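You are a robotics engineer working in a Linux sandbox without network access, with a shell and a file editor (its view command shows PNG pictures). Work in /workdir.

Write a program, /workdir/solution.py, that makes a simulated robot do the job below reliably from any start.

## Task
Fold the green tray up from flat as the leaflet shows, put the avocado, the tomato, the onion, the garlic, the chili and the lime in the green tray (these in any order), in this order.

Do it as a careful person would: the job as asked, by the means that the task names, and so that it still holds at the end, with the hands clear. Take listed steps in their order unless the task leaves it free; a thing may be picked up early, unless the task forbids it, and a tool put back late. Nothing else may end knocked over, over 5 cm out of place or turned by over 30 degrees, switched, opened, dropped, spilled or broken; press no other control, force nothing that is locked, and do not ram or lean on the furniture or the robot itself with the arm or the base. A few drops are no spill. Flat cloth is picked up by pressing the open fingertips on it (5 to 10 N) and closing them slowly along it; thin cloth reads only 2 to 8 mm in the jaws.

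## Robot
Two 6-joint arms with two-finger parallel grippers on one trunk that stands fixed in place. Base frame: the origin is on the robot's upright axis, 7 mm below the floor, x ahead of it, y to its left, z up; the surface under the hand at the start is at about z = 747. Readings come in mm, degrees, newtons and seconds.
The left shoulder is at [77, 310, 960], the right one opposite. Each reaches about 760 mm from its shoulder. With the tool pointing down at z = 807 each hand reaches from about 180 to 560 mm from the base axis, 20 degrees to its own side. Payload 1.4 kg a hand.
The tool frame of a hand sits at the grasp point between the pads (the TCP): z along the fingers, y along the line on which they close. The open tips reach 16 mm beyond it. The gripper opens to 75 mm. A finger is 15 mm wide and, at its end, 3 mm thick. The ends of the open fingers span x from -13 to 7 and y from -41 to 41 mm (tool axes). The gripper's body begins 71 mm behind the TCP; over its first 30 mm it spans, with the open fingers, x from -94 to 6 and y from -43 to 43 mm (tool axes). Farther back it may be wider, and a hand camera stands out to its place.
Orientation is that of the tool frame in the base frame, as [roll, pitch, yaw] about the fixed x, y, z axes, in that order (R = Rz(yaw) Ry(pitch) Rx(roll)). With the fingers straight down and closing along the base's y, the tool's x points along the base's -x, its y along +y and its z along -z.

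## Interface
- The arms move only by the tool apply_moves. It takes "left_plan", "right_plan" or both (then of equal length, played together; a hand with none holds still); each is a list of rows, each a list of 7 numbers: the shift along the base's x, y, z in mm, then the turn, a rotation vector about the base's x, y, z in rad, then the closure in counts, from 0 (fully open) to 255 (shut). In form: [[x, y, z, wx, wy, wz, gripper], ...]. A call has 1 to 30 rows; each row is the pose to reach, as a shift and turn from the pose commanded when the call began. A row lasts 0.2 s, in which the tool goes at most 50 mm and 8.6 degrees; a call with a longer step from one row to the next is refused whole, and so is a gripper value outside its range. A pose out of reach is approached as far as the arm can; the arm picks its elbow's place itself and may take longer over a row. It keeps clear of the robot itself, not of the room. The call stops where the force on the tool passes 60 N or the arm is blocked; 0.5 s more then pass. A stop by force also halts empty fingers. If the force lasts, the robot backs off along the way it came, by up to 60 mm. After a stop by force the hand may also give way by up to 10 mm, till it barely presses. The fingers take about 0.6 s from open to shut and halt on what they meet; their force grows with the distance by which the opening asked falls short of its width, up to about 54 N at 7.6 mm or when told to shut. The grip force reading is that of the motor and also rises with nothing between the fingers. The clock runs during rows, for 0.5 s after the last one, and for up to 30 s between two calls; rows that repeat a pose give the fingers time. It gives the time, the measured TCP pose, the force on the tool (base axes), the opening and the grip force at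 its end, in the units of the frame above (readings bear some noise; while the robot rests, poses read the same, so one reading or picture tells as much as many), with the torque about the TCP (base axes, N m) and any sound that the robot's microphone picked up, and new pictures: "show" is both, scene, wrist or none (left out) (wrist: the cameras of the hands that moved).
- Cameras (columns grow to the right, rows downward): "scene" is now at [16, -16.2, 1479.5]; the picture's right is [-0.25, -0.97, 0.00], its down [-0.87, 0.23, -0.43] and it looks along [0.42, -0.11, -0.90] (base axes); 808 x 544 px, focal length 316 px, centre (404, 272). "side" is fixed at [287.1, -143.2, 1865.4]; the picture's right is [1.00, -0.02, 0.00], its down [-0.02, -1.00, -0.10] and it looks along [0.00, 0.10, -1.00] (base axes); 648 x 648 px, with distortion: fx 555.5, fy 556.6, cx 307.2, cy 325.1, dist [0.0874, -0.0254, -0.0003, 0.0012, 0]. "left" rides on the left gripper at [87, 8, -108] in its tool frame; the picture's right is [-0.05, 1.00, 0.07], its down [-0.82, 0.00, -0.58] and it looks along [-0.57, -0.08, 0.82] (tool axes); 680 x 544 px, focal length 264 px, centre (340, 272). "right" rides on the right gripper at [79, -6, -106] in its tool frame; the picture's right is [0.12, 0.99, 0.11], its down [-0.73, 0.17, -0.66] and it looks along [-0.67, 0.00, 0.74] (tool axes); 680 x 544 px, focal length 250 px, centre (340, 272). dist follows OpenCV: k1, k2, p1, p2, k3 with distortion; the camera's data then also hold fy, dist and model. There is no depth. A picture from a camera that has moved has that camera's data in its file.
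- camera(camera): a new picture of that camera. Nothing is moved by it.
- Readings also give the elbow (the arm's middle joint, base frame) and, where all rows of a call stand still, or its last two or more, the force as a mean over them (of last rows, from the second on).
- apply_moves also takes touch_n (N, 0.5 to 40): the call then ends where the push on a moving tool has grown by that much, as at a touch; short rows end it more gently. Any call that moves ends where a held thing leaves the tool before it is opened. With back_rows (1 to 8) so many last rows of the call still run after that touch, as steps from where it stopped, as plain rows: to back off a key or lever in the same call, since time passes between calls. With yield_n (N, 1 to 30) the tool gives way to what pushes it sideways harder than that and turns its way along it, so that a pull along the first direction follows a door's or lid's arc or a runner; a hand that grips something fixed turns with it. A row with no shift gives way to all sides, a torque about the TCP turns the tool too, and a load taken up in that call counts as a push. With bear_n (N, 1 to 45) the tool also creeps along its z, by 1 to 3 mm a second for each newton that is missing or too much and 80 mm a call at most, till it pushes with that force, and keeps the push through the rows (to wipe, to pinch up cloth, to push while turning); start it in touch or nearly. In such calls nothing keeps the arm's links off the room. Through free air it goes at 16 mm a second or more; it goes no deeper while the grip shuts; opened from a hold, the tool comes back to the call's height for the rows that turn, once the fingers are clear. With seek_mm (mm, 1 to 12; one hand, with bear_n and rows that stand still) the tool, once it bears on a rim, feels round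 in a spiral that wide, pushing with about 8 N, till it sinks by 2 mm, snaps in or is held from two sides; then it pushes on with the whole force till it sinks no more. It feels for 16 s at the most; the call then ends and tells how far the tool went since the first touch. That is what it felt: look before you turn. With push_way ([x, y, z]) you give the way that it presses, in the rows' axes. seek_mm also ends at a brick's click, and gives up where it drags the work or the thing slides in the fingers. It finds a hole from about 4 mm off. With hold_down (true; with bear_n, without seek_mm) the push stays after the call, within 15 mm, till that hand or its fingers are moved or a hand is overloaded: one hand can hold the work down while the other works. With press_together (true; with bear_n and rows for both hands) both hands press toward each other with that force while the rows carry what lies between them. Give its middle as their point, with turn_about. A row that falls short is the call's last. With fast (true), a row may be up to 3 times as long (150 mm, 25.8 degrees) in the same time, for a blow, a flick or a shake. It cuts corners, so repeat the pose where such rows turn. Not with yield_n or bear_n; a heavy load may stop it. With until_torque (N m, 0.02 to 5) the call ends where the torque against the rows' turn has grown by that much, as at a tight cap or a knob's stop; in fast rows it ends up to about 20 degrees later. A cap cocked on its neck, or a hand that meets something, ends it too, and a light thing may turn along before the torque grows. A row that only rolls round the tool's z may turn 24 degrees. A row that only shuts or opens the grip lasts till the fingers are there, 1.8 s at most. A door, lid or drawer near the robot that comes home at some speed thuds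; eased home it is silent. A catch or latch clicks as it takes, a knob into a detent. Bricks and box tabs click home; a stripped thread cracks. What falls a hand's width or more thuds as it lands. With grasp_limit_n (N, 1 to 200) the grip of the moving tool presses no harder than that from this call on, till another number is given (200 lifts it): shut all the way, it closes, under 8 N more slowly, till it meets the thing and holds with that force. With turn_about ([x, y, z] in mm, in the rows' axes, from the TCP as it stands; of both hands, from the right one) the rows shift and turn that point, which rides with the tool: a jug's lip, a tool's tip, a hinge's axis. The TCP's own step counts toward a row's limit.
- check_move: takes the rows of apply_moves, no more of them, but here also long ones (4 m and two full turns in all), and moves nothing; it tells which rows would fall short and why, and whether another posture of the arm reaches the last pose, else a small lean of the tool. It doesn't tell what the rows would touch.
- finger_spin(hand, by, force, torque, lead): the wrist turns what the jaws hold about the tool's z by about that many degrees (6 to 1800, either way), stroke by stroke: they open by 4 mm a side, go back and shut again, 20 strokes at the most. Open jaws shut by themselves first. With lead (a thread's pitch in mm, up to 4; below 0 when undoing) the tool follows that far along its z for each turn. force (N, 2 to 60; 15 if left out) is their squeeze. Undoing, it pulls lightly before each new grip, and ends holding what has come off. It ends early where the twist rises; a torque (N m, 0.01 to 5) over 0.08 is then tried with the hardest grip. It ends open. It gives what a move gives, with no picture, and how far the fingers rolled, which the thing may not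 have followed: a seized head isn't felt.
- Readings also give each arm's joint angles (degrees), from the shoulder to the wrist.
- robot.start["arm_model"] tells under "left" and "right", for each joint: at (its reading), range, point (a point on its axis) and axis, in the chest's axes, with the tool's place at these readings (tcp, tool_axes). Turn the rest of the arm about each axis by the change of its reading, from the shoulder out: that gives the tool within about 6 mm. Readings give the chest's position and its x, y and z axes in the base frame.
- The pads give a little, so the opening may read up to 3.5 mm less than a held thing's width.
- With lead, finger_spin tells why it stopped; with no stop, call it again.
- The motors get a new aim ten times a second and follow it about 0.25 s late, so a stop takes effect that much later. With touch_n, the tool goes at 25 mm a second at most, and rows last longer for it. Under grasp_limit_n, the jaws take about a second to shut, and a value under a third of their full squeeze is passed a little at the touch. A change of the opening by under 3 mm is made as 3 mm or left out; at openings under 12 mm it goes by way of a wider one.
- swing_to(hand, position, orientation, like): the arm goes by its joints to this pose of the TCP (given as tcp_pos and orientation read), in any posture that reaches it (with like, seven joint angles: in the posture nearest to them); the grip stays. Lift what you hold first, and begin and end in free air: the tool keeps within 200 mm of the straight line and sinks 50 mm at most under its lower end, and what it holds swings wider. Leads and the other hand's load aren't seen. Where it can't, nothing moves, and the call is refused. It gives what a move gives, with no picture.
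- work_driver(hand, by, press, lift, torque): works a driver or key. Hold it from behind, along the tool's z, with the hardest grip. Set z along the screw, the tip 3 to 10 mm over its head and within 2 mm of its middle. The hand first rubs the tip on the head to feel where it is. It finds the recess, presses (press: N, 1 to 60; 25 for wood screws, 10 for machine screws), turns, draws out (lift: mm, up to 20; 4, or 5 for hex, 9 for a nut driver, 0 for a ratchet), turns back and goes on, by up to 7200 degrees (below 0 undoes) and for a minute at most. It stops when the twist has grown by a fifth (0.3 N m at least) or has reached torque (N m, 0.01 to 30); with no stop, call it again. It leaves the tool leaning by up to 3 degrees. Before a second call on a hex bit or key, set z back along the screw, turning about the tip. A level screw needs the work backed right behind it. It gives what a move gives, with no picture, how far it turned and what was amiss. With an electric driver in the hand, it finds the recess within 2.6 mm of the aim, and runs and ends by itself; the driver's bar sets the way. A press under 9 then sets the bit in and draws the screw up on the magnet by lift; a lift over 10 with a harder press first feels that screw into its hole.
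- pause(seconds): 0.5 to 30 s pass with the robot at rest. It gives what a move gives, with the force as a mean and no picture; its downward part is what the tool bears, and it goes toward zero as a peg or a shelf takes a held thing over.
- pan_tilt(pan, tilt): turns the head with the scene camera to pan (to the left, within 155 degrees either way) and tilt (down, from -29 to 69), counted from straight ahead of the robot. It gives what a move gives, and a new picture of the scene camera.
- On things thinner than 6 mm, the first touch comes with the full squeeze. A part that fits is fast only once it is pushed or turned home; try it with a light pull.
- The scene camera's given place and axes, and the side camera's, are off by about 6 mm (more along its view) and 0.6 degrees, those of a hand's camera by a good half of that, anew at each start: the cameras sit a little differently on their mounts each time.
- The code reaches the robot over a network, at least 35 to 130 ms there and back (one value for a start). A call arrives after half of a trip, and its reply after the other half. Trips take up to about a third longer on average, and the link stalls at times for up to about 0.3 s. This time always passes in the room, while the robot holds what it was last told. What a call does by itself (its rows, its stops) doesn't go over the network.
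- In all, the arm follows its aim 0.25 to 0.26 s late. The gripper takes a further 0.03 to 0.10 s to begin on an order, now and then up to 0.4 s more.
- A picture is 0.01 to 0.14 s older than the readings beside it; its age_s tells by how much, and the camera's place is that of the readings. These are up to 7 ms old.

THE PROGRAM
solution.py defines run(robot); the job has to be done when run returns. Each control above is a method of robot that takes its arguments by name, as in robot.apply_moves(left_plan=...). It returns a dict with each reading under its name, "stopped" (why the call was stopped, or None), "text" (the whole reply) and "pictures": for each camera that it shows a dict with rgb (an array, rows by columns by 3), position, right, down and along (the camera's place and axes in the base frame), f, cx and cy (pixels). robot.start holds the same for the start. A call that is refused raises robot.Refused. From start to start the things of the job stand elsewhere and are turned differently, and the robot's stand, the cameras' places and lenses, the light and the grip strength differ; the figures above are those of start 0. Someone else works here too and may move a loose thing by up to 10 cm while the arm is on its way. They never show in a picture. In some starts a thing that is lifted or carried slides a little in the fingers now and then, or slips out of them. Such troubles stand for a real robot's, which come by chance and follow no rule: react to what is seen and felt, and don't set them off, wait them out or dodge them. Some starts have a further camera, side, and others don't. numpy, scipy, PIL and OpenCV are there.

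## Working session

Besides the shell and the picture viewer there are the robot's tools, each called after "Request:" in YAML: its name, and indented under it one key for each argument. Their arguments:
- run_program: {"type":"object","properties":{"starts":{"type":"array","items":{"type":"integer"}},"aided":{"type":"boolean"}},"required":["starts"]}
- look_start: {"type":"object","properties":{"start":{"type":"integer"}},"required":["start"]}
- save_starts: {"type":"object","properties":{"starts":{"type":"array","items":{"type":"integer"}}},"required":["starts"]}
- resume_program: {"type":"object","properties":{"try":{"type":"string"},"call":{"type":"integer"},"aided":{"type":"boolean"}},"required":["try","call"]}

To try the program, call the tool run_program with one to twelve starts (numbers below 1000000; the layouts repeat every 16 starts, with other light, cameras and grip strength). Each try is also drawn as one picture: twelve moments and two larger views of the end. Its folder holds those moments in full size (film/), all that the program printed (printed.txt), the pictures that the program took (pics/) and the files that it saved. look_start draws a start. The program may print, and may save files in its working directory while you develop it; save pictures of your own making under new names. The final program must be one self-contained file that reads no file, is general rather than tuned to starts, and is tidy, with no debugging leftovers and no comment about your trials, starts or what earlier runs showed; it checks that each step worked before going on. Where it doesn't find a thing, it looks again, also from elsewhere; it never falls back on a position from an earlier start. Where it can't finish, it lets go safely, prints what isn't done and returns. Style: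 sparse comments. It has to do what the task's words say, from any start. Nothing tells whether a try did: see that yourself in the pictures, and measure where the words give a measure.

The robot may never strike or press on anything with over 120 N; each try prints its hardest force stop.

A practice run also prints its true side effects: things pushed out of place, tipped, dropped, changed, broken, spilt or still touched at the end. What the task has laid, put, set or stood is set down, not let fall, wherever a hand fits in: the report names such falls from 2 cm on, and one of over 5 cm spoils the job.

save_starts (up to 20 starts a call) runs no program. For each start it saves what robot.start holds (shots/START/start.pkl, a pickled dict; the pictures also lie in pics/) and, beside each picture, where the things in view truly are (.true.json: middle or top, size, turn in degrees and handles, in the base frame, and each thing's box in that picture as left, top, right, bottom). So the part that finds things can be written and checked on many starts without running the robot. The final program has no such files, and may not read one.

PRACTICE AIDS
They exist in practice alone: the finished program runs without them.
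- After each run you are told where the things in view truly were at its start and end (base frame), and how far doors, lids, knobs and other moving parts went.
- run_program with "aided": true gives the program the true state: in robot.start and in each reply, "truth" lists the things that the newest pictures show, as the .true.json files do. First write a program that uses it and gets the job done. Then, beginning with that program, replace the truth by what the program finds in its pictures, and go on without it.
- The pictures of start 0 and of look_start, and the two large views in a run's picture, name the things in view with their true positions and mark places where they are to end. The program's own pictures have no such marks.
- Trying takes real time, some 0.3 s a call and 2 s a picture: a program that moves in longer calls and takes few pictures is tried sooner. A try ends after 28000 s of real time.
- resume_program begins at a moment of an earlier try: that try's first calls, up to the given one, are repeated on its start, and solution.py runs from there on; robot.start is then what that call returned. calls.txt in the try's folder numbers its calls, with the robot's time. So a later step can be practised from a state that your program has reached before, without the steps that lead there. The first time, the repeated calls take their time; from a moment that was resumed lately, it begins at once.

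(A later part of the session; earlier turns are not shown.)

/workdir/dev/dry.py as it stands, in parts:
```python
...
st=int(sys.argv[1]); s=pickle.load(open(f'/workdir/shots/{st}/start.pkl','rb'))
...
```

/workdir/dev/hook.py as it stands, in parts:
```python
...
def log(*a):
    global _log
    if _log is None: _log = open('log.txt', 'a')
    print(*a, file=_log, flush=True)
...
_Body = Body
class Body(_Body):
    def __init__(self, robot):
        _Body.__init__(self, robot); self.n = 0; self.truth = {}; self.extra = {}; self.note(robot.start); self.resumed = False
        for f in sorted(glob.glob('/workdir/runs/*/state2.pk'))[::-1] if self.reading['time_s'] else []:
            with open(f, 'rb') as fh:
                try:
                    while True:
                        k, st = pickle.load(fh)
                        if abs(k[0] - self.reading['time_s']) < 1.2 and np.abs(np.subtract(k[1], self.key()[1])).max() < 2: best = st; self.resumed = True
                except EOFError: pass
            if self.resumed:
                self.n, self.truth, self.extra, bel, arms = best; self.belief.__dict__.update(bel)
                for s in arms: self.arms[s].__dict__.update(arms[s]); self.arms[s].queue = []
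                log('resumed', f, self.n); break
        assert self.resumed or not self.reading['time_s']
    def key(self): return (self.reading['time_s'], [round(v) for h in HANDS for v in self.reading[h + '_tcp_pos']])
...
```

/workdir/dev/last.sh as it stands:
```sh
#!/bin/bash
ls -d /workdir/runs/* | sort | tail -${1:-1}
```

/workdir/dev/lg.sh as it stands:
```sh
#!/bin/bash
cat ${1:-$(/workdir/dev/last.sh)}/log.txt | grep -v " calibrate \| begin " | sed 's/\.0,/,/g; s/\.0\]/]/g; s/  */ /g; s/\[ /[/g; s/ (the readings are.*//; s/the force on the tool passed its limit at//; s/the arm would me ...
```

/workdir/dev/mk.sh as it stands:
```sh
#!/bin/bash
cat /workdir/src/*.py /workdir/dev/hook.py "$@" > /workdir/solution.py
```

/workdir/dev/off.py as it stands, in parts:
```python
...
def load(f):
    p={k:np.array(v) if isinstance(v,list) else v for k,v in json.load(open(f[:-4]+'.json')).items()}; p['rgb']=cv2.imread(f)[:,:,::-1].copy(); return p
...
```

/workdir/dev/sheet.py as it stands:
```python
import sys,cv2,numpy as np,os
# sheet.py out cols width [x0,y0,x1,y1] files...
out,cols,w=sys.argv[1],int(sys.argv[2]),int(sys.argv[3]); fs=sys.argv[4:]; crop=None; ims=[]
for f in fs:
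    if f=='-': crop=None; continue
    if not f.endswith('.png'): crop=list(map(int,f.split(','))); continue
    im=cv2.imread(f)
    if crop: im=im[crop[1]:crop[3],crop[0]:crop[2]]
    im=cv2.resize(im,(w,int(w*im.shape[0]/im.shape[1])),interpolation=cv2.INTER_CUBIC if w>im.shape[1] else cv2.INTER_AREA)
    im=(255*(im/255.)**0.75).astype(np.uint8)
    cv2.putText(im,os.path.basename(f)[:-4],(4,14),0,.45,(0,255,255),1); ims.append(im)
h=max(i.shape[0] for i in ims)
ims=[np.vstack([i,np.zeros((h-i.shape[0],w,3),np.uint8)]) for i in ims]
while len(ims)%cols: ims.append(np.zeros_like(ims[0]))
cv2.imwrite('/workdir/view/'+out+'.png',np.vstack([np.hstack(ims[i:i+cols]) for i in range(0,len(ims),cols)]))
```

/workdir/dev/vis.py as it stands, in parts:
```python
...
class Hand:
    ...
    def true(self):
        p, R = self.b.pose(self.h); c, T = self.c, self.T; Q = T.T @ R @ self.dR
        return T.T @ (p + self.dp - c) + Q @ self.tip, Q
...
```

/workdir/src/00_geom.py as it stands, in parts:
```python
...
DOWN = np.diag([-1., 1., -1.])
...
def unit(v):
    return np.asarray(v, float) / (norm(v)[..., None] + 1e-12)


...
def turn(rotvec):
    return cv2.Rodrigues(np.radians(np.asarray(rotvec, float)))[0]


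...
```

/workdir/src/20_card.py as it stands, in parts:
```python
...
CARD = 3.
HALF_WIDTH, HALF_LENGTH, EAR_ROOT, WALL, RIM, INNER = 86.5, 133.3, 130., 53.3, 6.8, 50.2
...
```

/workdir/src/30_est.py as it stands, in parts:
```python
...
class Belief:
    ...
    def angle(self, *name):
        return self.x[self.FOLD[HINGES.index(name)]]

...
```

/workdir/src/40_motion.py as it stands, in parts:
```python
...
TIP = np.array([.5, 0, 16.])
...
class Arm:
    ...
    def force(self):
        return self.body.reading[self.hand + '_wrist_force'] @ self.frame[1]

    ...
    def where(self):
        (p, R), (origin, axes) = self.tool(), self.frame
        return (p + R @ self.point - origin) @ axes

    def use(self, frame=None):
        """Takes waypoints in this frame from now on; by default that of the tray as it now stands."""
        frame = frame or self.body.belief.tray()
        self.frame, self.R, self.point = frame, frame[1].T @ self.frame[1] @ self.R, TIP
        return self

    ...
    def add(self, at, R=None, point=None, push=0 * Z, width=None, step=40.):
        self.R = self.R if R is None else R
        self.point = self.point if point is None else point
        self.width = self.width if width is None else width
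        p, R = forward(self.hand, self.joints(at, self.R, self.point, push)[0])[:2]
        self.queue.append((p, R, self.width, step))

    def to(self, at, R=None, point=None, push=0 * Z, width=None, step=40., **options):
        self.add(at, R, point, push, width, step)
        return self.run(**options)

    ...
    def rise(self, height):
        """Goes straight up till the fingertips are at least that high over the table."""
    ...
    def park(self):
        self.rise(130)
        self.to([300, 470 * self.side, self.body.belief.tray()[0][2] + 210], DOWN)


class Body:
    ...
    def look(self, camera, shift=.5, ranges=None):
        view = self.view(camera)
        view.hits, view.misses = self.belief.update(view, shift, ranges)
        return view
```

Request:
resume_program:
  try: "051_start0"
  call: 196
  aided: true

```text
start 0: the program ran to its end; ended at 351 s after 28 calls; force stops 0; side effects: kit tray is still touched; picture: runs/053_start0/film.png
truly, at the start (base frame, mm): green tray middle [370.0, -15.0, 748.0], turned -85.0 degrees; avocado middle [597.0, 242.0, 775.0], turned 74.0 degrees; green tray inside top [374.0, -14.0, 750.0], turned -85.0 degrees; tomato middle [350.0, -342.0, 767.0], turned -90.0 degrees; onion middle [455.0, -477.0, 772.0], turned -125.0 degrees; garlic middle [223.0, -307.0, 768.0], turned -151.0 degrees; chili middle [387.0, 342.0, 758.0], turned -102.0 degrees; lime middle [492.0, 311.0, 770.0], turned 25.0 degrees; green tray right front ear middle [272.0, -192.0, 748.0], turned to 0.0 degrees (shut 90.0, open 0.0); green tray right outer wall middle [383.0, -174.0, 748.0], turned to 0.0 degrees (shut 90.0, open 0.0); green tray right wall top middle [385.0, -204.0, 748.0], turned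 to 0.0 degrees (shut 90.0, open 0.0); green tray front wall middle [257.0, -24.0, 748.0], turned to 0.0 degrees (shut 90.0, open 0.0); green tray right inner wall middle [388.0, -233.0, 748.0], turned to 0.0 degrees (shut 90.0, open 0.0); green tray left inner wall middle [352.0, 204.0, 748.0], turned to 0.0 degrees (shut 90.0, open 0.0); green tray right back ear middle [495.0, -174.0, 748.0], turned to 0.0 degrees (shut 90.0, open 0.0); green tray left wall top middle [354.0, 175.0, 748.0], turned to 0.0 degrees (shut 90.0, open 0.0)
truly, at the end (base frame, mm): green tray middle [380.0, -19.0, 748.0], turned -90.0 degrees; avocado middle [597.0, 242.0, 775.0], turned 74.0 degrees; green tray inside top [384.0, -19.0, 750.0], turned -90.0 degrees; tomato middle [350.0, -342.0, 767.0], turned -90.0 degrees; onion middle [455.0, -477.0, 772.0], turned -125.0 degrees; garlic middle [223.0, -307.0, 768.0], turned -151.0 degrees; chili middle [387.0, 342.0, 758.0], turned -102.0 degrees; lime middle [492.0, 311.0, 770.0], turned 25.0 degrees; green tray right wall top middle [380.0, -149.0, 802.0], turned to 78.2 degrees (shut 90.0, open 0.0); green tray left outer wall middle [379.0, 141.0, 748.0], turned to 0.0 degrees (shut 90.0, open 0.0); green tray right inner wall middle [380.0, -145.0, 777.0], turned to 100.9 degrees (shut 90.0, open 0.0); green tray right outer wall middle [380.0, -152.0, 775.0], turned to 89.6 degrees (shut 90.0, open 0.0); green tray left wall top middle [379.0, 171.0, 748.0], turned to -0.0 degrees (shut 90.0, open 0.0); green tray right back ear middle [429.0, -149.0, 776.0], turned to 89.7 degrees (shut 90.0, open 0.0); green tray right front ear middle [330.0, -149.0, 777.0], turned to 89.6 degrees (shut 90.0, open 0.0); green tray left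 back ear middle [473.0, 150.0, 773.0], turned to -8.6 degrees (shut 90.0, open 0.0)
truly, parts that move: green tray right front ear turns from 90 (shut) to 0 (open) degrees: 0 at the start, 0 to 90.1 on the way, 89.6 at the end; green tray right outer wall turns from 90 (shut) to 0 (open) degrees: 0 at the start, 0 to 90.5 on the way, 89.6 at the end; green tray right wall top turns from 90 (shut) to 0 (open) degrees: 0 at the start, 0 to 98.5 on the way, 78.2 at the end; green tray front wall turns from 90 (shut) to 0 (open) degrees: 0 at the start, 0 to 0 on the way, 0 at the end; green tray right inner wall turns from 90 (shut) to 0 (open) degrees: 0 at the start, 0 to 109.6 on the way, 100.9 at the end; green tray left inner wall turns from 90 (shut) to 0 (open) degrees: 0 at the start, 0 to 0 on the way, 0 at the end; green tray right back ear turns from 90 (shut) to 0 (open) degrees: 0 at the start, 0 to 90 on the way, 89.7 at the end; green tray left wall top turns from 90 (shut) to 0 (open) degrees: 0 at the start, 0 to 0 on the way, -0 at the end
```

```bash
cd /workdir && dev/lg.sh
```

```text
resumed /workdir/runs/051_start0/state2.pk 197
#200 grip 18.2 38N r Ro(90) Rt(76) Ri(91) tip[0 -124 13] w18 F[2 -2 4]
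#202 wait 14.5 46N r Ro(90) Rt(71) Ri(101) tip[0 -126 13] w14 F[2 -3 4]
#204 wait 13.8 42N r Ro(90) Rt(70) Ri(103) tip[0 -126 13] w14 F[3 -2 4]
#206 wait 13.5 40N r Ro(90) Rt(70) Ri(103) tip[0 -126 13] w14 F[3 -1 3]
#208 wait 13.0 39N r Ro(90) Rt(70) Ri(104) tip[0 -127 12] w13 F[2 -2 4]
#210 wait 11.5 26N r Ro(90) Rt(69) Ri(109) tip[1 -128 12] w12 F[3 -3 4]
#212 wait 8.5 46N r Ro(90) Rt(70) Ri(110) tip[1 -128 13] w8 F[6 0 4]
#214 relax12 9.0 14N r Ro(90) Rt(71) Ri(109) tip[1 -128 13] w9 F[4 0 5]
#216 relax6 9.2 6N r Ro(90) Rt(71) Ri(109) tip[-1 -129 12] w9 F[-2 -2 3]
#218 relax3 9.2 7N r Ro(90) Rt(71) Ri(109) tip[0 -129 12] w9 F[-2 -1 3]
#220 down 9.2 5N r Ro(90) Rt(78) Ri(102) tip[1 -128 12] w9 F[2 -1 10]
#222 open 34.2 0N r Ro(90) Rt(78) Ri(101) tip[-1 -129 5] w34 F[-2 -2 1]
#224 up 34.2 0N r Ro(90) Rt(78) Ri(101) tip[-1 -129 88] w34 F[0 1 -1]
```

```bash
cd /workdir && cat > dev/e29.py <<'EOF'
def run(robot):
    body=Body(robot); L,R=body.arms[1],body.arms[-1]; arm=R; sy=-1
    pt = lambda u, z, x=0: np.array([x, sy * (HALF_LENGTH - u), z])
    def peek(t):
        for n in ('outer','rim','inner'): body.extra[n,sy]=(body.belief.angle(n,sy),-99)
        for n in (1,-1): body.extra['wall',n]=(body.belief.angle('wall',n),-99)
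        body.peek('right',t)
    L.park()
    arm.to(pt(5,80),arm.sideways,width=0); peek('before')
    arm.to(pt(5,59),step=6)
    for f in (3,8,14,22,32):
        arm.to(pt(5,57),push=-f*Z,step=6); peek('press%d'%f)
    arm.to(pt(5,80)); peek('after'); arm.to(pt(50,80),DOWN); arm.to(pt(50,40,20),turn(-20*X)@DOWN); peek('see'); arm.to(pt(50,90)); peek('up')
EOF
dev/mk.sh dev/e29.py && python3 dev/dry.py 0 1
```

```text
dry ok
```

Request:
resume_program:
  try: "053_start0"
  call: 224
  aided: true

```text
start 0: the program crashed; ended at 351 s after 0 calls; force stops 0; side effects: kit tray is still touched; picture: runs/054_start0/film.png
truly, at the start (base frame, mm): green tray middle [370.0, -15.0, 748.0], turned -85.0 degrees; avocado middle [597.0, 242.0, 775.0], turned 74.0 degrees; green tray inside top [374.0, -14.0, 750.0], turned -85.0 degrees; tomato middle [350.0, -342.0, 767.0], turned -90.0 degrees; onion middle [455.0, -477.0, 772.0], turned -125.0 degrees; garlic middle [223.0, -307.0, 768.0], turned -151.0 degrees; chili middle [387.0, 342.0, 758.0], turned -102.0 degrees; lime middle [492.0, 311.0, 770.0], turned 25.0 degrees; green tray right front ear middle [272.0, -192.0, 748.0], turned to 0.0 degrees (shut 90.0, open 0.0); green tray right outer wall middle [383.0, -174.0, 748.0], turned to 0.0 degrees (shut 90.0, open 0.0); green tray right wall top middle [385.0, -204.0, 748.0], turned to 0.0 degrees (shut 90.0, open 0.0); green tray front wall middle [257.0, -24.0, 748.0], turned to 0.0 degrees (shut 90.0, open 0.0); green tray right inner wall middle [388.0, -233.0, 748.0], turned to 0.0 degrees (shut 90.0, open 0.0); green tray left inner wall middle [352.0, 204.0, 748.0], turned to 0.0 degrees (shut 90.0, open 0.0);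 green tray right back ear middle [495.0, -174.0, 748.0], turned to 0.0 degrees (shut 90.0, open 0.0); green tray left wall top middle [354.0, 175.0, 748.0], turned to 0.0 degrees (shut 90.0, open 0.0)
truly, at the end (base frame, mm): green tray middle [380.0, -19.0, 748.0], turned -90.0 degrees; avocado middle [597.0, 242.0, 775.0], turned 74.0 degrees; green tray inside top [384.0, -19.0, 750.0], turned -90.0 degrees; tomato middle [350.0, -342.0, 767.0], turned -90.0 degrees; onion middle [455.0, -477.0, 772.0], turned -125.0 degrees; garlic middle [223.0, -307.0, 768.0], turned -151.0 degrees; chili middle [387.0, 342.0, 758.0], turned -102.0 degrees; lime middle [492.0, 311.0, 770.0], turned 25.0 degrees; green tray right wall top middle [380.0, -149.0, 802.0], turned to 78.2 degrees (shut 90.0, open 0.0); green tray left outer wall middle [379.0, 141.0, 748.0], turned to 0.0 degrees (shut 90.0, open 0.0); green tray right inner wall middle [380.0, -145.0, 777.0], turned to 100.9 degrees (shut 90.0, open 0.0); green tray right outer wall middle [380.0, -152.0, 775.0], turned to 89.6 degrees (shut 90.0, open 0.0); green tray left wall top middle [379.0, 171.0, 748.0], turned to -0.0 degrees (shut 90.0, open 0.0); green tray right back ear middle [429.0, -149.0, 776.0], turned to 89.7 degrees (shut 90.0, open 0.0); green tray right front ear middle [330.0, -149.0, 777.0], turned to 89.6 degrees (shut 90.0, open 0.0); green tray left back ear middle [473.0, 150.0, 773.0], turned to -8.6 degrees (shut 90.0, open 0.0)
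truly, parts that move: green tray right front ear turns from 90 (shut) to 0 (open) degrees: 0 at the start, 0 to 90.1 on the way, 89.6 at the end; green tray right outer wall turns from 90 (shut) to 0 (open) degrees: 0 at the start, 0 to 90.5 on the way, 89.6 at the end; green tray right wall top turns from 90 (shut) to 0 (open) degrees: 0 at the start, 0 to 98.5 on the way, 78.2 at the end; green tray front wall turns from 90 (shut) to 0 (open) degrees: 0 at the start, 0 to 0 on the way, 0 at the end; green tray right inner wall turns from 90 (shut) to 0 (open) degrees: 0 at the start, 0 to 109.6 on the way, 100.9 at the end; green tray left inner wall turns from 90 (shut) to 0 (open) degrees: 0 at the start, 0 to 0 on the way, 0 at the end; green tray right back ear turns from 90 (shut) to 0 (open) degrees: 0 at the start, 0 to 90 on the way, 89.7 at the end; green tray left wall top turns from 90 (shut) to 0 (open) degrees: 0 at the start, 0 to 0 on the way, -0 at the end
Traceback (most recent call last):
  File "solution.py", line 903, in run
    body=Body(robot); L,R=body.arms[1],body.arms[-1]; arm=R; sy=-1
  File "solution.py", line 868, in __init__
    assert self.resumed or not self.reading['time_s']
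           ^^^^^^^^^^^^^^^^^^^^^^^^^^^^^^^^^^^^^^^^^^
AssertionError
```

```bash
cd /workdir && dev/lg.sh; r=$(dev/last.sh); f=($(ls $r/pics/*.png | tail -3)); python3 dev/sheet.py a 3 480 200,0,440,300 runs/052_start0/pics/275_right.png ${f[1]} 200,120,480,330 ${f[0]}
```

```text
cat: /workdir/runs/054_start0/log.txt: No such file or directory
ls: cannot access '/workdir/runs/054_start0/pics/*.png': No such file or directory
```

View /workdir/view/a.png

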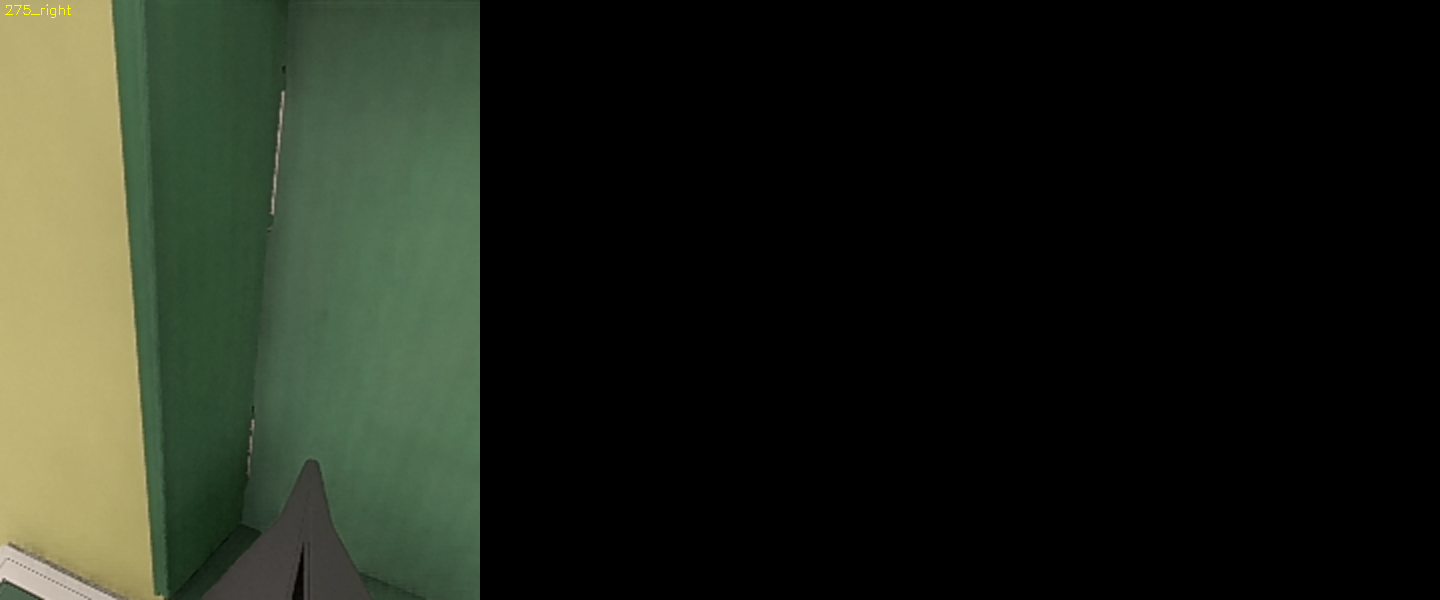

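```bash
cd /workdir && python3 - <<'EOF'
s=open('dev/hook.py').read()
s=s.replace("""if abs(k[0] - self.reading['time_s']) < 1.2 and np.abs(np.subtract(k[1], self.key()[1])).max() < 2: best = st; self.resumed = True""",
"""if abs(k[0] - self.reading['time_s']) < 1.2 and np.abs(np.subtract(k[1], self.key()[1])).max() < 2 and (not self.resumed or st[0] <= globals().get('AT', 1e9)): best = st; self.resumed = True""")
s=s.replace("""        assert self.resumed or not self.reading['time_s']
""","""        assert self.resumed or not self.reading['time_s']
        import atexit; atexit.register(self.save); self.n = globals().get('AT', self.n) if self.resumed else 0
""")
open('dev/hook.py','w').write(s)
EOF
echo "AT=223" >> dev/e29.py; dev/mk.sh dev/e29.py && python3 dev/dry.py 0 1
```

```text
dry ok
```

Request:
resume_program:
  try: "053_start0"
  call: 223
  aided: true

```text
start 0: the program ran to its end; ended at 370 s after 22 calls; force stops 0; side effects: none; picture: runs/055_start0/film.png
truly, at the start (base frame, mm): green tray middle [370.0, -15.0, 748.0], turned -85.0 degrees; avocado middle [597.0, 242.0, 775.0], turned 74.0 degrees; green tray inside top [374.0, -14.0, 750.0], turned -85.0 degrees; tomato middle [350.0, -342.0, 767.0], turned -90.0 degrees; onion middle [455.0, -477.0, 772.0], turned -125.0 degrees; garlic middle [223.0, -307.0, 768.0], turned -151.0 degrees; chili middle [387.0, 342.0, 758.0], turned -102.0 degrees; lime middle [492.0, 311.0, 770.0], turned 25.0 degrees; green tray right front ear middle [272.0, -192.0, 748.0], turned to 0.0 degrees (shut 90.0, open 0.0); green tray right outer wall middle [383.0, -174.0, 748.0], turned to 0.0 degrees (shut 90.0, open 0.0); green tray right wall top middle [385.0, -204.0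, 748.0], turned to 0.0 degrees (shut 90.0, open 0.0); green tray front wall middle [257.0, -24.0, 748.0], turned to 0.0 degrees (shut 90.0, open 0.0); green tray right inner wall middle [388.0, -233.0, 748.0], turned to 0.0 degrees (shut 90.0, open 0.0); green tray left inner wall middle [352.0, 204.0, 748.0], turned to 0.0 degrees (shut 90.0, open 0.0); green tray right back ear middle [495.0, -174.0, 748.0], turned to 0.0 degrees (shut 90.0, open 0.0); green tray left wall top middle [354.0, 175.0, 748.0], turned to 0.0 degrees (shut 90.0, open 0.0)
truly, at the end (base frame, mm): green tray middle [379.0, -18.0, 748.0], turned -90.0 degrees; avocado middle [597.0, 242.0, 775.0], turned 74.0 degrees; green tray inside top [383.0, -18.0, 750.0], turned -90.0 degrees; tomato middle [350.0, -342.0, 767.0], turned -90.0 degrees; onion middle [455.0, -477.0, 772.0], turned -125.0 degrees; garlic middle [223.0, -307.0, 768.0], turned -151.0 degrees; chili middle [387.0, 342.0, 758.0], turned -102.0 degrees; lime middle [492.0, 311.0, 770.0], turned 25.0 degrees; green tray right wall top middle [380.0, -148.0, 801.0], turned to 90.1 degrees (shut 90.0, open 0.0); green tray right inner wall middle [380.0, -145.0, 775.0], turned to 89.1 degrees (shut 90.0, open 0.0); green tray right outer wall middle [380.0, -152.0, 775.0], turned to 89.5 degrees (shut 90.0, open 0.0); green tray right back ear middle [428.0, -148.0, 775.0], turned to 89.7 degrees (shut 90.0, open 0.0); green tray right front ear middle [331.0, -149.0, 775.0], turned to 89.7 degrees (shut 90.0, open 0.0); green tray back wall middle [467.0, -18.0, 775.0], turned to 87.3 degrees (shut 90.0, open 0.0); green tray front wall middle [291.0, -19.0, 775.0], turned to 87.4 degrees (shut 90.0, open 0.0); green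 tray left outer wall middle [379.0, 142.0, 748.0], turned to 0.0 degrees (shut 90.0, open 0.0)
truly, parts that move: green tray right front ear turns from 90 (shut) to 0 (open) degrees: 0 at the start, 0 to 90.1 on the way, 89.7 at the end; green tray right outer wall turns from 90 (shut) to 0 (open) degrees: 0 at the start, 0 to 90.5 on the way, 89.5 at the end; green tray right wall top turns from 90 (shut) to 0 (open) degrees: 0 at the start, 0 to 98.5 on the way, 90.1 at the end; green tray front wall turns from 90 (shut) to 0 (open) degrees: 0 at the start, 0 to 87.4 on the way, 87.4 at the end; green tray right inner wall turns from 90 (shut) to 0 (open) degrees: 0 at the start, 0 to 109.6 on the way, 89.1 at the end; green tray left inner wall turns from 90 (shut) to 0 (open) degrees: 0 at the start, 0 to 0 on the way, 0 at the end; green tray right back ear turns from 90 (shut) to 0 (open) degrees: 0 at the start, 0 to 90 on the way, 89.7 at the end; green tray left wall top turns from 90 (shut) to 0 (open) degrees: 0 at the start, 0 to 0 on the way, -0 at the end
```

```bash
cd /workdir && dev/lg.sh; r=$(dev/last.sh); f=($(ls $r/pics/*.png | tail -3)); python3 dev/sheet.py a 3 400 200,0,440,300 runs/052_start0/pics/275_right.png ${f[1]} 200,120,480,330 ${f[0]}
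```

```text
resumed /workdir/runs/053_start0/state2.pk 223
#227 before r B(86) F(85) Ro(90) Rt(78) Ri(101) tip[1 -127 79] w0 F[-3 -1 0]
#230 press3 r B(86) F(85) Ro(90) Rt(79) Ri(100) tip[1 -127 57] w0 F[0 1 5]
 #231 heard: click, click
#232 press8 r B(86) F(86) Ro(90) Rt(81) Ri(98) tip[3 -126 59] w0 F[2 0 12]
#234 press14 r B(87) F(87) Ro(90) Rt(88) Ri(91) tip[3 -126 59] w0 F[2 0 19]
#236 press22 r B(87) F(87) Ro(90) Rt(90) Ri(90) tip[1 -126 58] w0 F[-1 1 26]
#238 press32 r B(87) F(87) Ro(90) Rt(90) Ri(89) tip[-1 -127 54] w0 F[1 0 30]
#240 after r B(87) F(87) Ro(90) Rt(90) Ri(89) tip[1 -127 78] w0 F[0 0 -1]
#243 see r B(87) F(87) Ro(90) Rt(90) Ri(89) tip[21 -82 40] w0 F[1 1 0]
#245 up r B(87) F(87) Ro(90) Rt(90) Ri(89) tip[2 -82 88] w0 F[2 0 -1]
```

View /workdir/view/a.png

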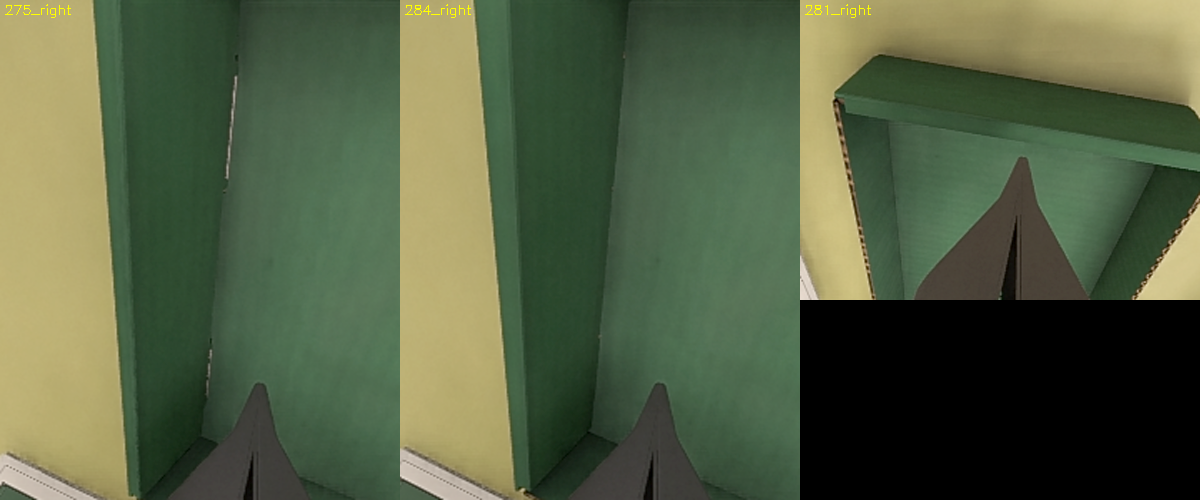

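```bash
cd /workdir && cat > dev/e31.py <<'EOF'
AT=34
def run(robot):
    body=Body(robot); L,R=body.arms[1],body.arms[-1]; arm=R; B=body.belief
    def trial(name,R0,w,f,d,spin=0,spot=(0,-10),point=TIP):
        arm.rise(40); at=np.array([*spot,CARD]); arm.use().to(at+40*Z,R0,point,width=w,grasp_limit_n=200 if w else 10); _Body.look(body,'right',3); x0=B.x[:4].copy()
        arm.use().add(at+8*Z,point=point); arm.add(at,step=5); arm.to(at,push=-f*Z,step=5); F0=arm.force()
        d=np.array([*d,0.])
        for k in np.linspace(0,1,9)[1:]: arm.add(at+k*d,turn(k*spin*Z)@R0,push=f*(.3*unit(d)-Z),step=6)
        arm.run(); F1=arm.force(); w1=arm.where()-at
        arm.add(at+d,step=8); arm.to(at+d+50*Z); _Body.look(body,'right',20)
        log(name,'want',d[:2],spin,'got',(B.x[:4]-x0)[[0,1,3]],'tip',w1.round(),F0.round(),F1.round())
    trial('closed',DOWN,0,10,(0,30))
    trial('closed',DOWN,0,10,(30,0))
    trial('open',DOWN,75,10,(0,-30))
    trial('open',DOWN,75,10,(-30,0))
    trial('open',DOWN,75,10,(0,0),15)
    trial('open5',DOWN,75,5,(0,30))
    trial('open5',DOWN,75,5,(0,0),-15)
    trial('open20',DOWN,75,20,(0,-30))
    trial('openlean',turn(-20*Y)@DOWN,75,10,(20,20))
    trial('openlean',turn(-20*Y)@DOWN,75,10,(-20,-20),10)
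    trial('pad',turn(20*X)@DOWN,40,10,(0,-30),point=TIP-20*Y)
    trial('pad',turn(20*X)@DOWN,40,10,(0,30),point=TIP-20*Y)
EOF
dev/mk.sh dev/e31.py && python3 dev/dry.py 0 1
```

```text
dry ok
```

Request:
resume_program:
  try: "044_start0"
  call: 34
  aided: true

```text
start 0: the program ran to its end; ended at 130 s after 72 calls; force stops 0; side effects: none; picture: runs/056_start0/film.png
truly, at the start (base frame, mm): green tray middle [370.0, -15.0, 748.0], turned -85.0 degrees; avocado middle [597.0, 242.0, 775.0], turned 74.0 degrees; green tray inside top [374.0, -14.0, 750.0], turned -85.0 degrees; tomato middle [350.0, -342.0, 767.0], turned -90.0 degrees; onion middle [455.0, -477.0, 772.0], turned -125.0 degrees; garlic middle [223.0, -307.0, 768.0], turned -151.0 degrees; chili middle [387.0, 342.0, 758.0], turned -102.0 degrees; lime middle [492.0, 311.0, 770.0], turned 25.0 degrees; green tray right front ear middle [272.0, -192.0, 748.0], turned to 0.0 degrees (shut 90.0, open 0.0); green tray right outer wall middle [383.0, -174.0, 748.0], turned to 0.0 degrees (shut 90.0, open 0.0); green tray right wall top middle [385.0, -204.0, 748.0], turned to 0.0 degrees (shut 90.0, open 0.0); green tray front wall middle [257.0, -24.0, 748.0], turned to 0.0 degrees (shut 90.0, open 0.0); green tray right inner wall middle [388.0, -233.0, 748.0], turned to 0.0 degrees (shut 90.0, open 0.0); green tray left inner wall middle [352.0, 204.0, 748.0], turned to 0.0 degrees (shut 90.0, open 0.0); green tray right back ear middle [495.0, -174.0, 748.0], turned to 0.0 degrees (shut 90.0, open 0.0); green tray left wall top middle [354.0, 175.0, 748.0], turned to 0.0 degrees (shut 90.0, open 0.0)
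truly, at the end (base frame, mm): green tray middle [376.0, -34.0, 748.0], turned -85.0 degrees; avocado middle [597.0, 242.0, 775.0], turned 74.0 degrees; green tray inside top [380.0, -33.0, 750.0], turned -85.0 degrees; tomato middle [350.0, -342.0, 767.0], turned -90.0 degrees; onion middle [455.0, -477.0, 772.0], turned -125.0 degrees; garlic middle [223.0, -307.0, 768.0], turned -151.0 degrees; chili middle [387.0, 342.0, 758.0], turned -102.0 degrees; lime middle [492.0, 311.0, 770.0], turned 25.0 degrees; green tray back wall middle [489.0, -24.0, 748.0], turned to 0.0 degrees (shut 90.0, open 0.0); green tray front wall middle [264.0, -43.0, 748.0], turned to 0.0 degrees (shut 90.0, open 0.0); green tray left outer wall middle [362.0, 126.0, 748.0], turned to 0.0 degrees (shut 90.0, open 0.0); green tray right outer wall middle [390.0, -193.0, 748.0], turned to 0.1 degrees (shut 90.0, open 0.0); green tray left wall top middle [360.0, 156.0, 748.0], turned to 0.0 degrees (shut 90.0, open 0.0); green tray left back ear middle [473.0, 145.0, 748.0], turned to 0.1 degrees (shut 90.0, open 0.0); green tray left front ear middle [250.0, 125.0, 748.0], turned to 0.0 degrees (shut 90.0, open 0.0); green tray right wall top middle [393.0, -223.0, 748.0], turned to 0.0 degrees (shut 90.0, open 0.0)
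truly, parts that move: green tray right front ear turns from 90 (shut) to 0 (open) degrees: 0 at the start, 0 to 0 on the way, 0 at the end; green tray right outer wall turns from 90 (shut) to 0 (open) degrees: 0 at the start, 0 to 0.1 on the way, 0.1 at the end; green tray right wall top turns from 90 (shut) to 0 (open) degrees: 0 at the start, 0 to 0 on the way, 0 at the end; green tray front wall turns from 90 (shut) to 0 (open) degrees: 0 at the start, 0 to 0 on the way, 0 at the end; green tray right inner wall turns from 90 (shut) to 0 (open) degrees: 0 at the start, 0 to 0 on the way, -0 at the end; green tray left inner wall turns from 90 (shut) to 0 (open) degrees: 0 at the start, 0 to 0 on the way, 0 at the end; green tray right back ear turns from 90 (shut) to 0 (open) degrees: 0 at the start, 0 to 0.1 on the way, 0 at the end; green tray left wall top turns from 90 (shut) to 0 (open) degrees: 0 at the start, 0 to 0 on the way, 0 at the end
```

```bash
cd /workdir && dev/lg.sh
```

```text
resumed /workdir/runs/046_start0/state2.pk 34
closed want [0. 30.] 0 got [-3. 11.2 0.1] tip [-3. 9. 2.] [-2. -1. 11.] [-1. -8. 12.]
closed want [30. 0.] 0 got [14.9 -0.7 0.1] tip [14. -2. 1.] [2. 1. 14.] [-7. -0. 10.]
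open want [0. -30.] 0 got [1.7 -19.9 0. ] tip [5. -19. 3.] [3. 1. 13.] [2. 8. 13.]
open want [-30. 0.] 0 got [-4.8 0.5 -0.2] tip [1. 2. 2.] [2. 2. 13.] [8. -1. 13.]
open want [0. 0.] 15 got [1.2 0.5 0.1] tip [-4. 0. 1.] [3. 3. 13.] [-0. 0. 10.]
open5 want [0. 30.] 0 got [-1.6 17.7 0.1] tip [1. 30. -1.] [-3. -0. 4.] [-2. -3. 4.]
open5 want [0. 0.] -15 got [0.6 -0.2 0.1] tip [5. -1. -0.] [-3. -1. 5.] [2. -0. 7.]
open20 want [0. -30.] 0 got [2.6 -18.6 -0.1] tip [3. -20. 2.] [2. 2. 24.] [0. 10. 22.]
openlean want [20. 20.] 0 got [0.6 2.6 0. ] tip [-3. 1. 4.] [1. 1. 16.] [-7. -11. 23.]
openlean want [-20. -20.] 10 got [-4.3 -10.6 0.2] tip [-10. -9. 5.] [-0. 1. 13.] [3. 4. 13.]
pad want [0. -30.] 0 got [3.7 -19.4 -0.1] tip [4. -21. 2.] [-0. -0. 12.] [2. 4. 12.]
pad want [0. 30.] 0 got [-3.9 17.4 0.2] tip [-2. 7. 2.] [-1. -0. 10.] [-1. -9. 19.]
```

```bash
cd /workdir; ls runs | tr '\n' ' '; ls runs/042_start3 shots/3 shots/3/pics | tr '\n' ' '; ls dev | tr '\n' ' '; python3 -c "
import json;d=json.load(open('shots/3/pics/000_scene.true.json'))
for t in d['things']:
    if 'tray ' not in t['name']: print(t)
print([k for k in d])"; df -h /workdir | tail -1
```

```text
002_start0 003_start0 004_start0 005_start15 006_start15 007_start15 008_start15 009_start0 010_start0 011_start0 012_start0 013_start0 014_start0 015_start0 016_start0 017_start0 018_start0 019_start0 020_start0 021_start0 022_start0 023_start0 024_start0 025_start0 026_start0 027_start0 028_start0 029_start0 030_start0 031_start0 032_start0 033_start0 034_start0 035_start0 036_start0 037_start0 038_start0 039_start0 040_start0 041_start0 042_start0 042_start10 042_start3 043_start0 044_start0 045_start0 046_start0 047_start0 048_start0 049_start0 050_start0 051_start0 052_start0 053_start0 054_start0 055_start0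 056_start0 runs/042_start3: cal_left_00.pkl cal_left_01.pkl cal_left_02.pkl cal_left_03.pkl cal_left_04.pkl cal_left_05.pkl cal_left_06.pkl cal_left_07.pkl cal_left_08.pkl cal_left_09.pkl cal_left_10.pkl cal_left_11.pkl cal_left_12.pkl cal_left_13.pkl cal_left_14.pkl cal_left_15.pkl cal_left_16.pkl cal_left_17.pkl cal_left_18.pkl cal_left_19.pkl cal_left_20.pkl cal_left_21.pkl cal_left_22.pkl cal_left_23.pkl cal_left_24.pkl cal_left_25.pkl cal_right_00.pkl cal_right_01.pkl cal_right_02.pkl cal_right_03.pkl cal_right_04.pkl cal_right_05.pkl cal_right_06.pkl cal_right_07.pkl cal_right_08.pkl cal_right_09.pkl cal_right_10.pkl cal_right_11.pkl cal_right_12.pkl cal_right_13.pkl cal_right_14.pkl cal_right_15.pkl cal_right_16.pkl cal_right_17.pkl cal_right_18.pkl cal_right_19.pkl cal_right_20.pkl cal_right_21.pkl cal_right_22.pkl cal_right_23.pkl cal_right_24.pkl cal_right_25.pkl calls.txt film film.png pics printed.txt scene.pkl solution.py state.pk  shots/3: pics start.pkl  shots/3/pics: 000_left.json 000_left.png 000_left.true.json 000_right.json 000_right.png 000_right.true.json 000_scene.json 000_scene.png 000_scene.true.json 000_side.json 000_side.png 000_side.true.json base.py calfit.py calfit2.py calv.py cam.py dry.py e1.py e10.py e11.py e12.py e13.py e14.py e15.py e16.py e17.py e18.py e19.py e2.py e20.py e21.py e22.py e23.py e24.py e25.py e26.py e27.py e28.py e29.py e3.py e30.py e31.py e4.py e5.py e6.py e7.py e8.py e9.py hook.py last.sh lg.sh lib.py mk.sh off.py ov.py sheet.py stiff.py vis.py wall.py {'name': 'green tray', 'centre': [382.0, -29.0, 746.0], 'size': [266.0, 173.0, 3.0], 'yaw': 94.0, 'tilt': 0, 'foot_top_z': [745.0, 748.0], 'box': [353, 264, 466, 338]}
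{'name': 'avocado', 'centre': [399.0, 370.0, 772.0], 'size': [89.0, 57.0, 54.0], 'yaw': 105.0, 'tilt': 0, 'foot_top_z': [745.0, 798.0], 'box': [230, 281, 265, 305]}
{'name': 'tomato', 'centre': [398.0, -356.0, 766.0], 'size': [54.0, 54.0, 42.0], 'yaw': -92.0, 'tilt': 0, 'foot_top_z': [745.0, 787.0], 'box': [524, 274, 548, 296]}
{'name': 'onion', 'centre': [302.0, -308.0, 774.0], 'size': [55.0, 56.0, 58.0], 'yaw': 109.0, 'tilt': 0, 'foot_top_z': [745.0, 802.0], 'box': [514, 309, 538, 332]}
{'name': 'garlic', 'centre': [579.0, -528.0, 766.0], 'size': [48.0, 48.0, 43.0], 'yaw': 151.0, 'tilt': 0, 'foot_top_z': [745.0, 788.0], 'box': [569, 219, 588, 235]}
{'name': 'chili', 'centre': [569.0, 189.0, 754.0], 'size': [80.0, 25.0, 20.0], 'yaw': -22.0, 'tilt': 0, 'foot_top_z': [745.0, 764.0]}
{'name': 'lime', 'centre': [351.0, 259.0, 766.0], 'size': [52.0, 44.0, 42.0], 'yaw': 17.0, 'tilt': 0, 'foot_top_z': [745.0, 787.0], 'box': [280, 301, 299, 322]}
['time_s', 'things']
/dev/vda        252G  2.4G   79G   3% /
```

Request:
save_starts:
  starts: [16,17,18,19,20,21,22,23,24,25,26,27,28,29,30,31]

```text
shots/16: start.pkl, pics/000_scene.true.json, pics/000_right.true.json, pics/000_left.true.json, pics/000_side.true.json
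shots/17: start.pkl, pics/000_scene.true.json, pics/000_right.true.json, pics/000_left.true.json, pics/000_side.true.json
shots/18: start.pkl, pics/000_scene.true.json, pics/000_right.true.json, pics/000_left.true.json, pics/000_side.true.json
shots/19: start.pkl, pics/000_scene.true.json, pics/000_right.true.json, pics/000_left.true.json, pics/000_side.true.json
shots/20: start.pkl, pics/000_scene.true.json, pics/000_right.true.json, pics/000_left.true.json, pics/000_side.true.json
shots/21: start.pkl, pics/000_scene.true.json, pics/000_right.true.json, pics/000_left.true.json, pics/000_side.true.json
shots/22: start.pkl, pics/000_scene.true.json, pics/000_right.true.json, pics/000_left.true.json, pics/000_side.true.json
shots/23: start.pkl, pics/000_scene.true.json, pics/000_right.true.json, pics/000_left.true.json, pics/000_side.true.json
shots/24: start.pkl, pics/000_scene.true.json, pics/000_right.true.json, pics/000_left.true.json, pics/000_side.true.json
shots/25: start.pkl, pics/000_scene.true.json, pics/000_right.true.json, pics/000_left.true.json, pics/000_side.true.json
shots/26: start.pkl, pics/000_scene.true.json, pics/000_right.true.json, pics/000_left.true.json, pics/000_side.true.json
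shots/27: start.pkl, pics/000_scene.true.json, pics/000_right.true.json, pics/000_left.true.json, pics/000_side.true.json
shots/28: start.pkl, pics/000_scene.true.json, pics/000_right.true.json, pics/000_left.true.json, pics/000_side.true.json
shots/29: start.pkl, pics/000_scene.true.json, pics/000_right.true.json, pics/000_left.true.json, pics/000_side.true.json
shots/30: start.pkl, pics/000_scene.true.json, pics/000_right.true.json, pics/000_left.true.json, pics/000_side.true.json
shots/31: start.pkl, pics/000_scene.true.json, pics/000_right.true.json, pics/000_left.true.json, pics/000_side.true.json
```

```bash
cd /workdir && python3 - <<'EOF'
import json,glob
for s in (0,16,1,17,2,18,5,21,11,27):
    d={}
    for f in glob.glob(f'shots/{s}/pics/*.true.json'):
        for t in json.load(open(f))['things']: d[t['name']]=t
    print(s,*['%s(%d,%d,%d)'%(n[:3],*d[n]['centre'][:2],d[n]['yaw']) for n in ('green tray','avocado','lime','chili','tomato','onion','garlic','leaflet') if n in d])
EOF
python3 dev/sheet.py a 4 400 130,60,690,420 $(for s in $(seq 16 31); do echo shots/$s/pics/000_scene.png; done)
```

```text
0 gre(370,-15,-85) avo(597,242,74) lim(492,311,25) chi(387,342,-102) tom(350,-342,-90) oni(455,-477,-125) gar(223,-307,-151)
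16 gre(370,-15,-85) avo(597,242,74) lim(492,311,25) chi(387,342,-102) tom(350,-342,-90) oni(455,-477,-125) gar(223,-307,-151)
1 gre(446,11,-64) avo(643,235,-98) lim(500,404,-1) chi(523,235,-115) tom(520,-429,-92) oni(410,-456,20) gar(759,-372,-17)
17 gre(446,11,-64) avo(643,235,-98) lim(500,404,-1) chi(523,235,-115) tom(520,-429,-92) oni(410,-456,20) gar(759,-372,-17)
2 gre(333,113,-84) avo(451,402,-3) lim(361,417,-49) chi(333,551,34) tom(592,-202,-70) oni(442,-235,167) gar(426,-323,-28)
18 gre(333,113,-84) avo(451,402,-3) lim(361,417,-49) chi(333,551,34) tom(592,-202,-70) oni(442,-235,167) gar(426,-323,-28)
5 gre(444,46,75) avo(274,443,54) lim(560,506,15) chi(344,343,-121) tom(691,-188,-44) oni(778,-310,145) gar(543,-276,-124)
21 gre(444,46,75) avo(274,443,54) lim(560,506,15) chi(344,343,-121) tom(691,-188,-44) oni(778,-310,145) gar(543,-276,-124)
11 gre(491,-193,-112) avo(617,340,-32) lim(513,175,-7) chi(595,117,-97) tom(658,-465,-143) oni(430,-574,-21) gar(320,-458,-77)
27 gre(491,-193,-112) avo(617,340,-32) lim(513,175,-7) chi(595,117,-97) tom(658,-465,-143) oni(430,-574,-21) gar(320,-458,-77)
```

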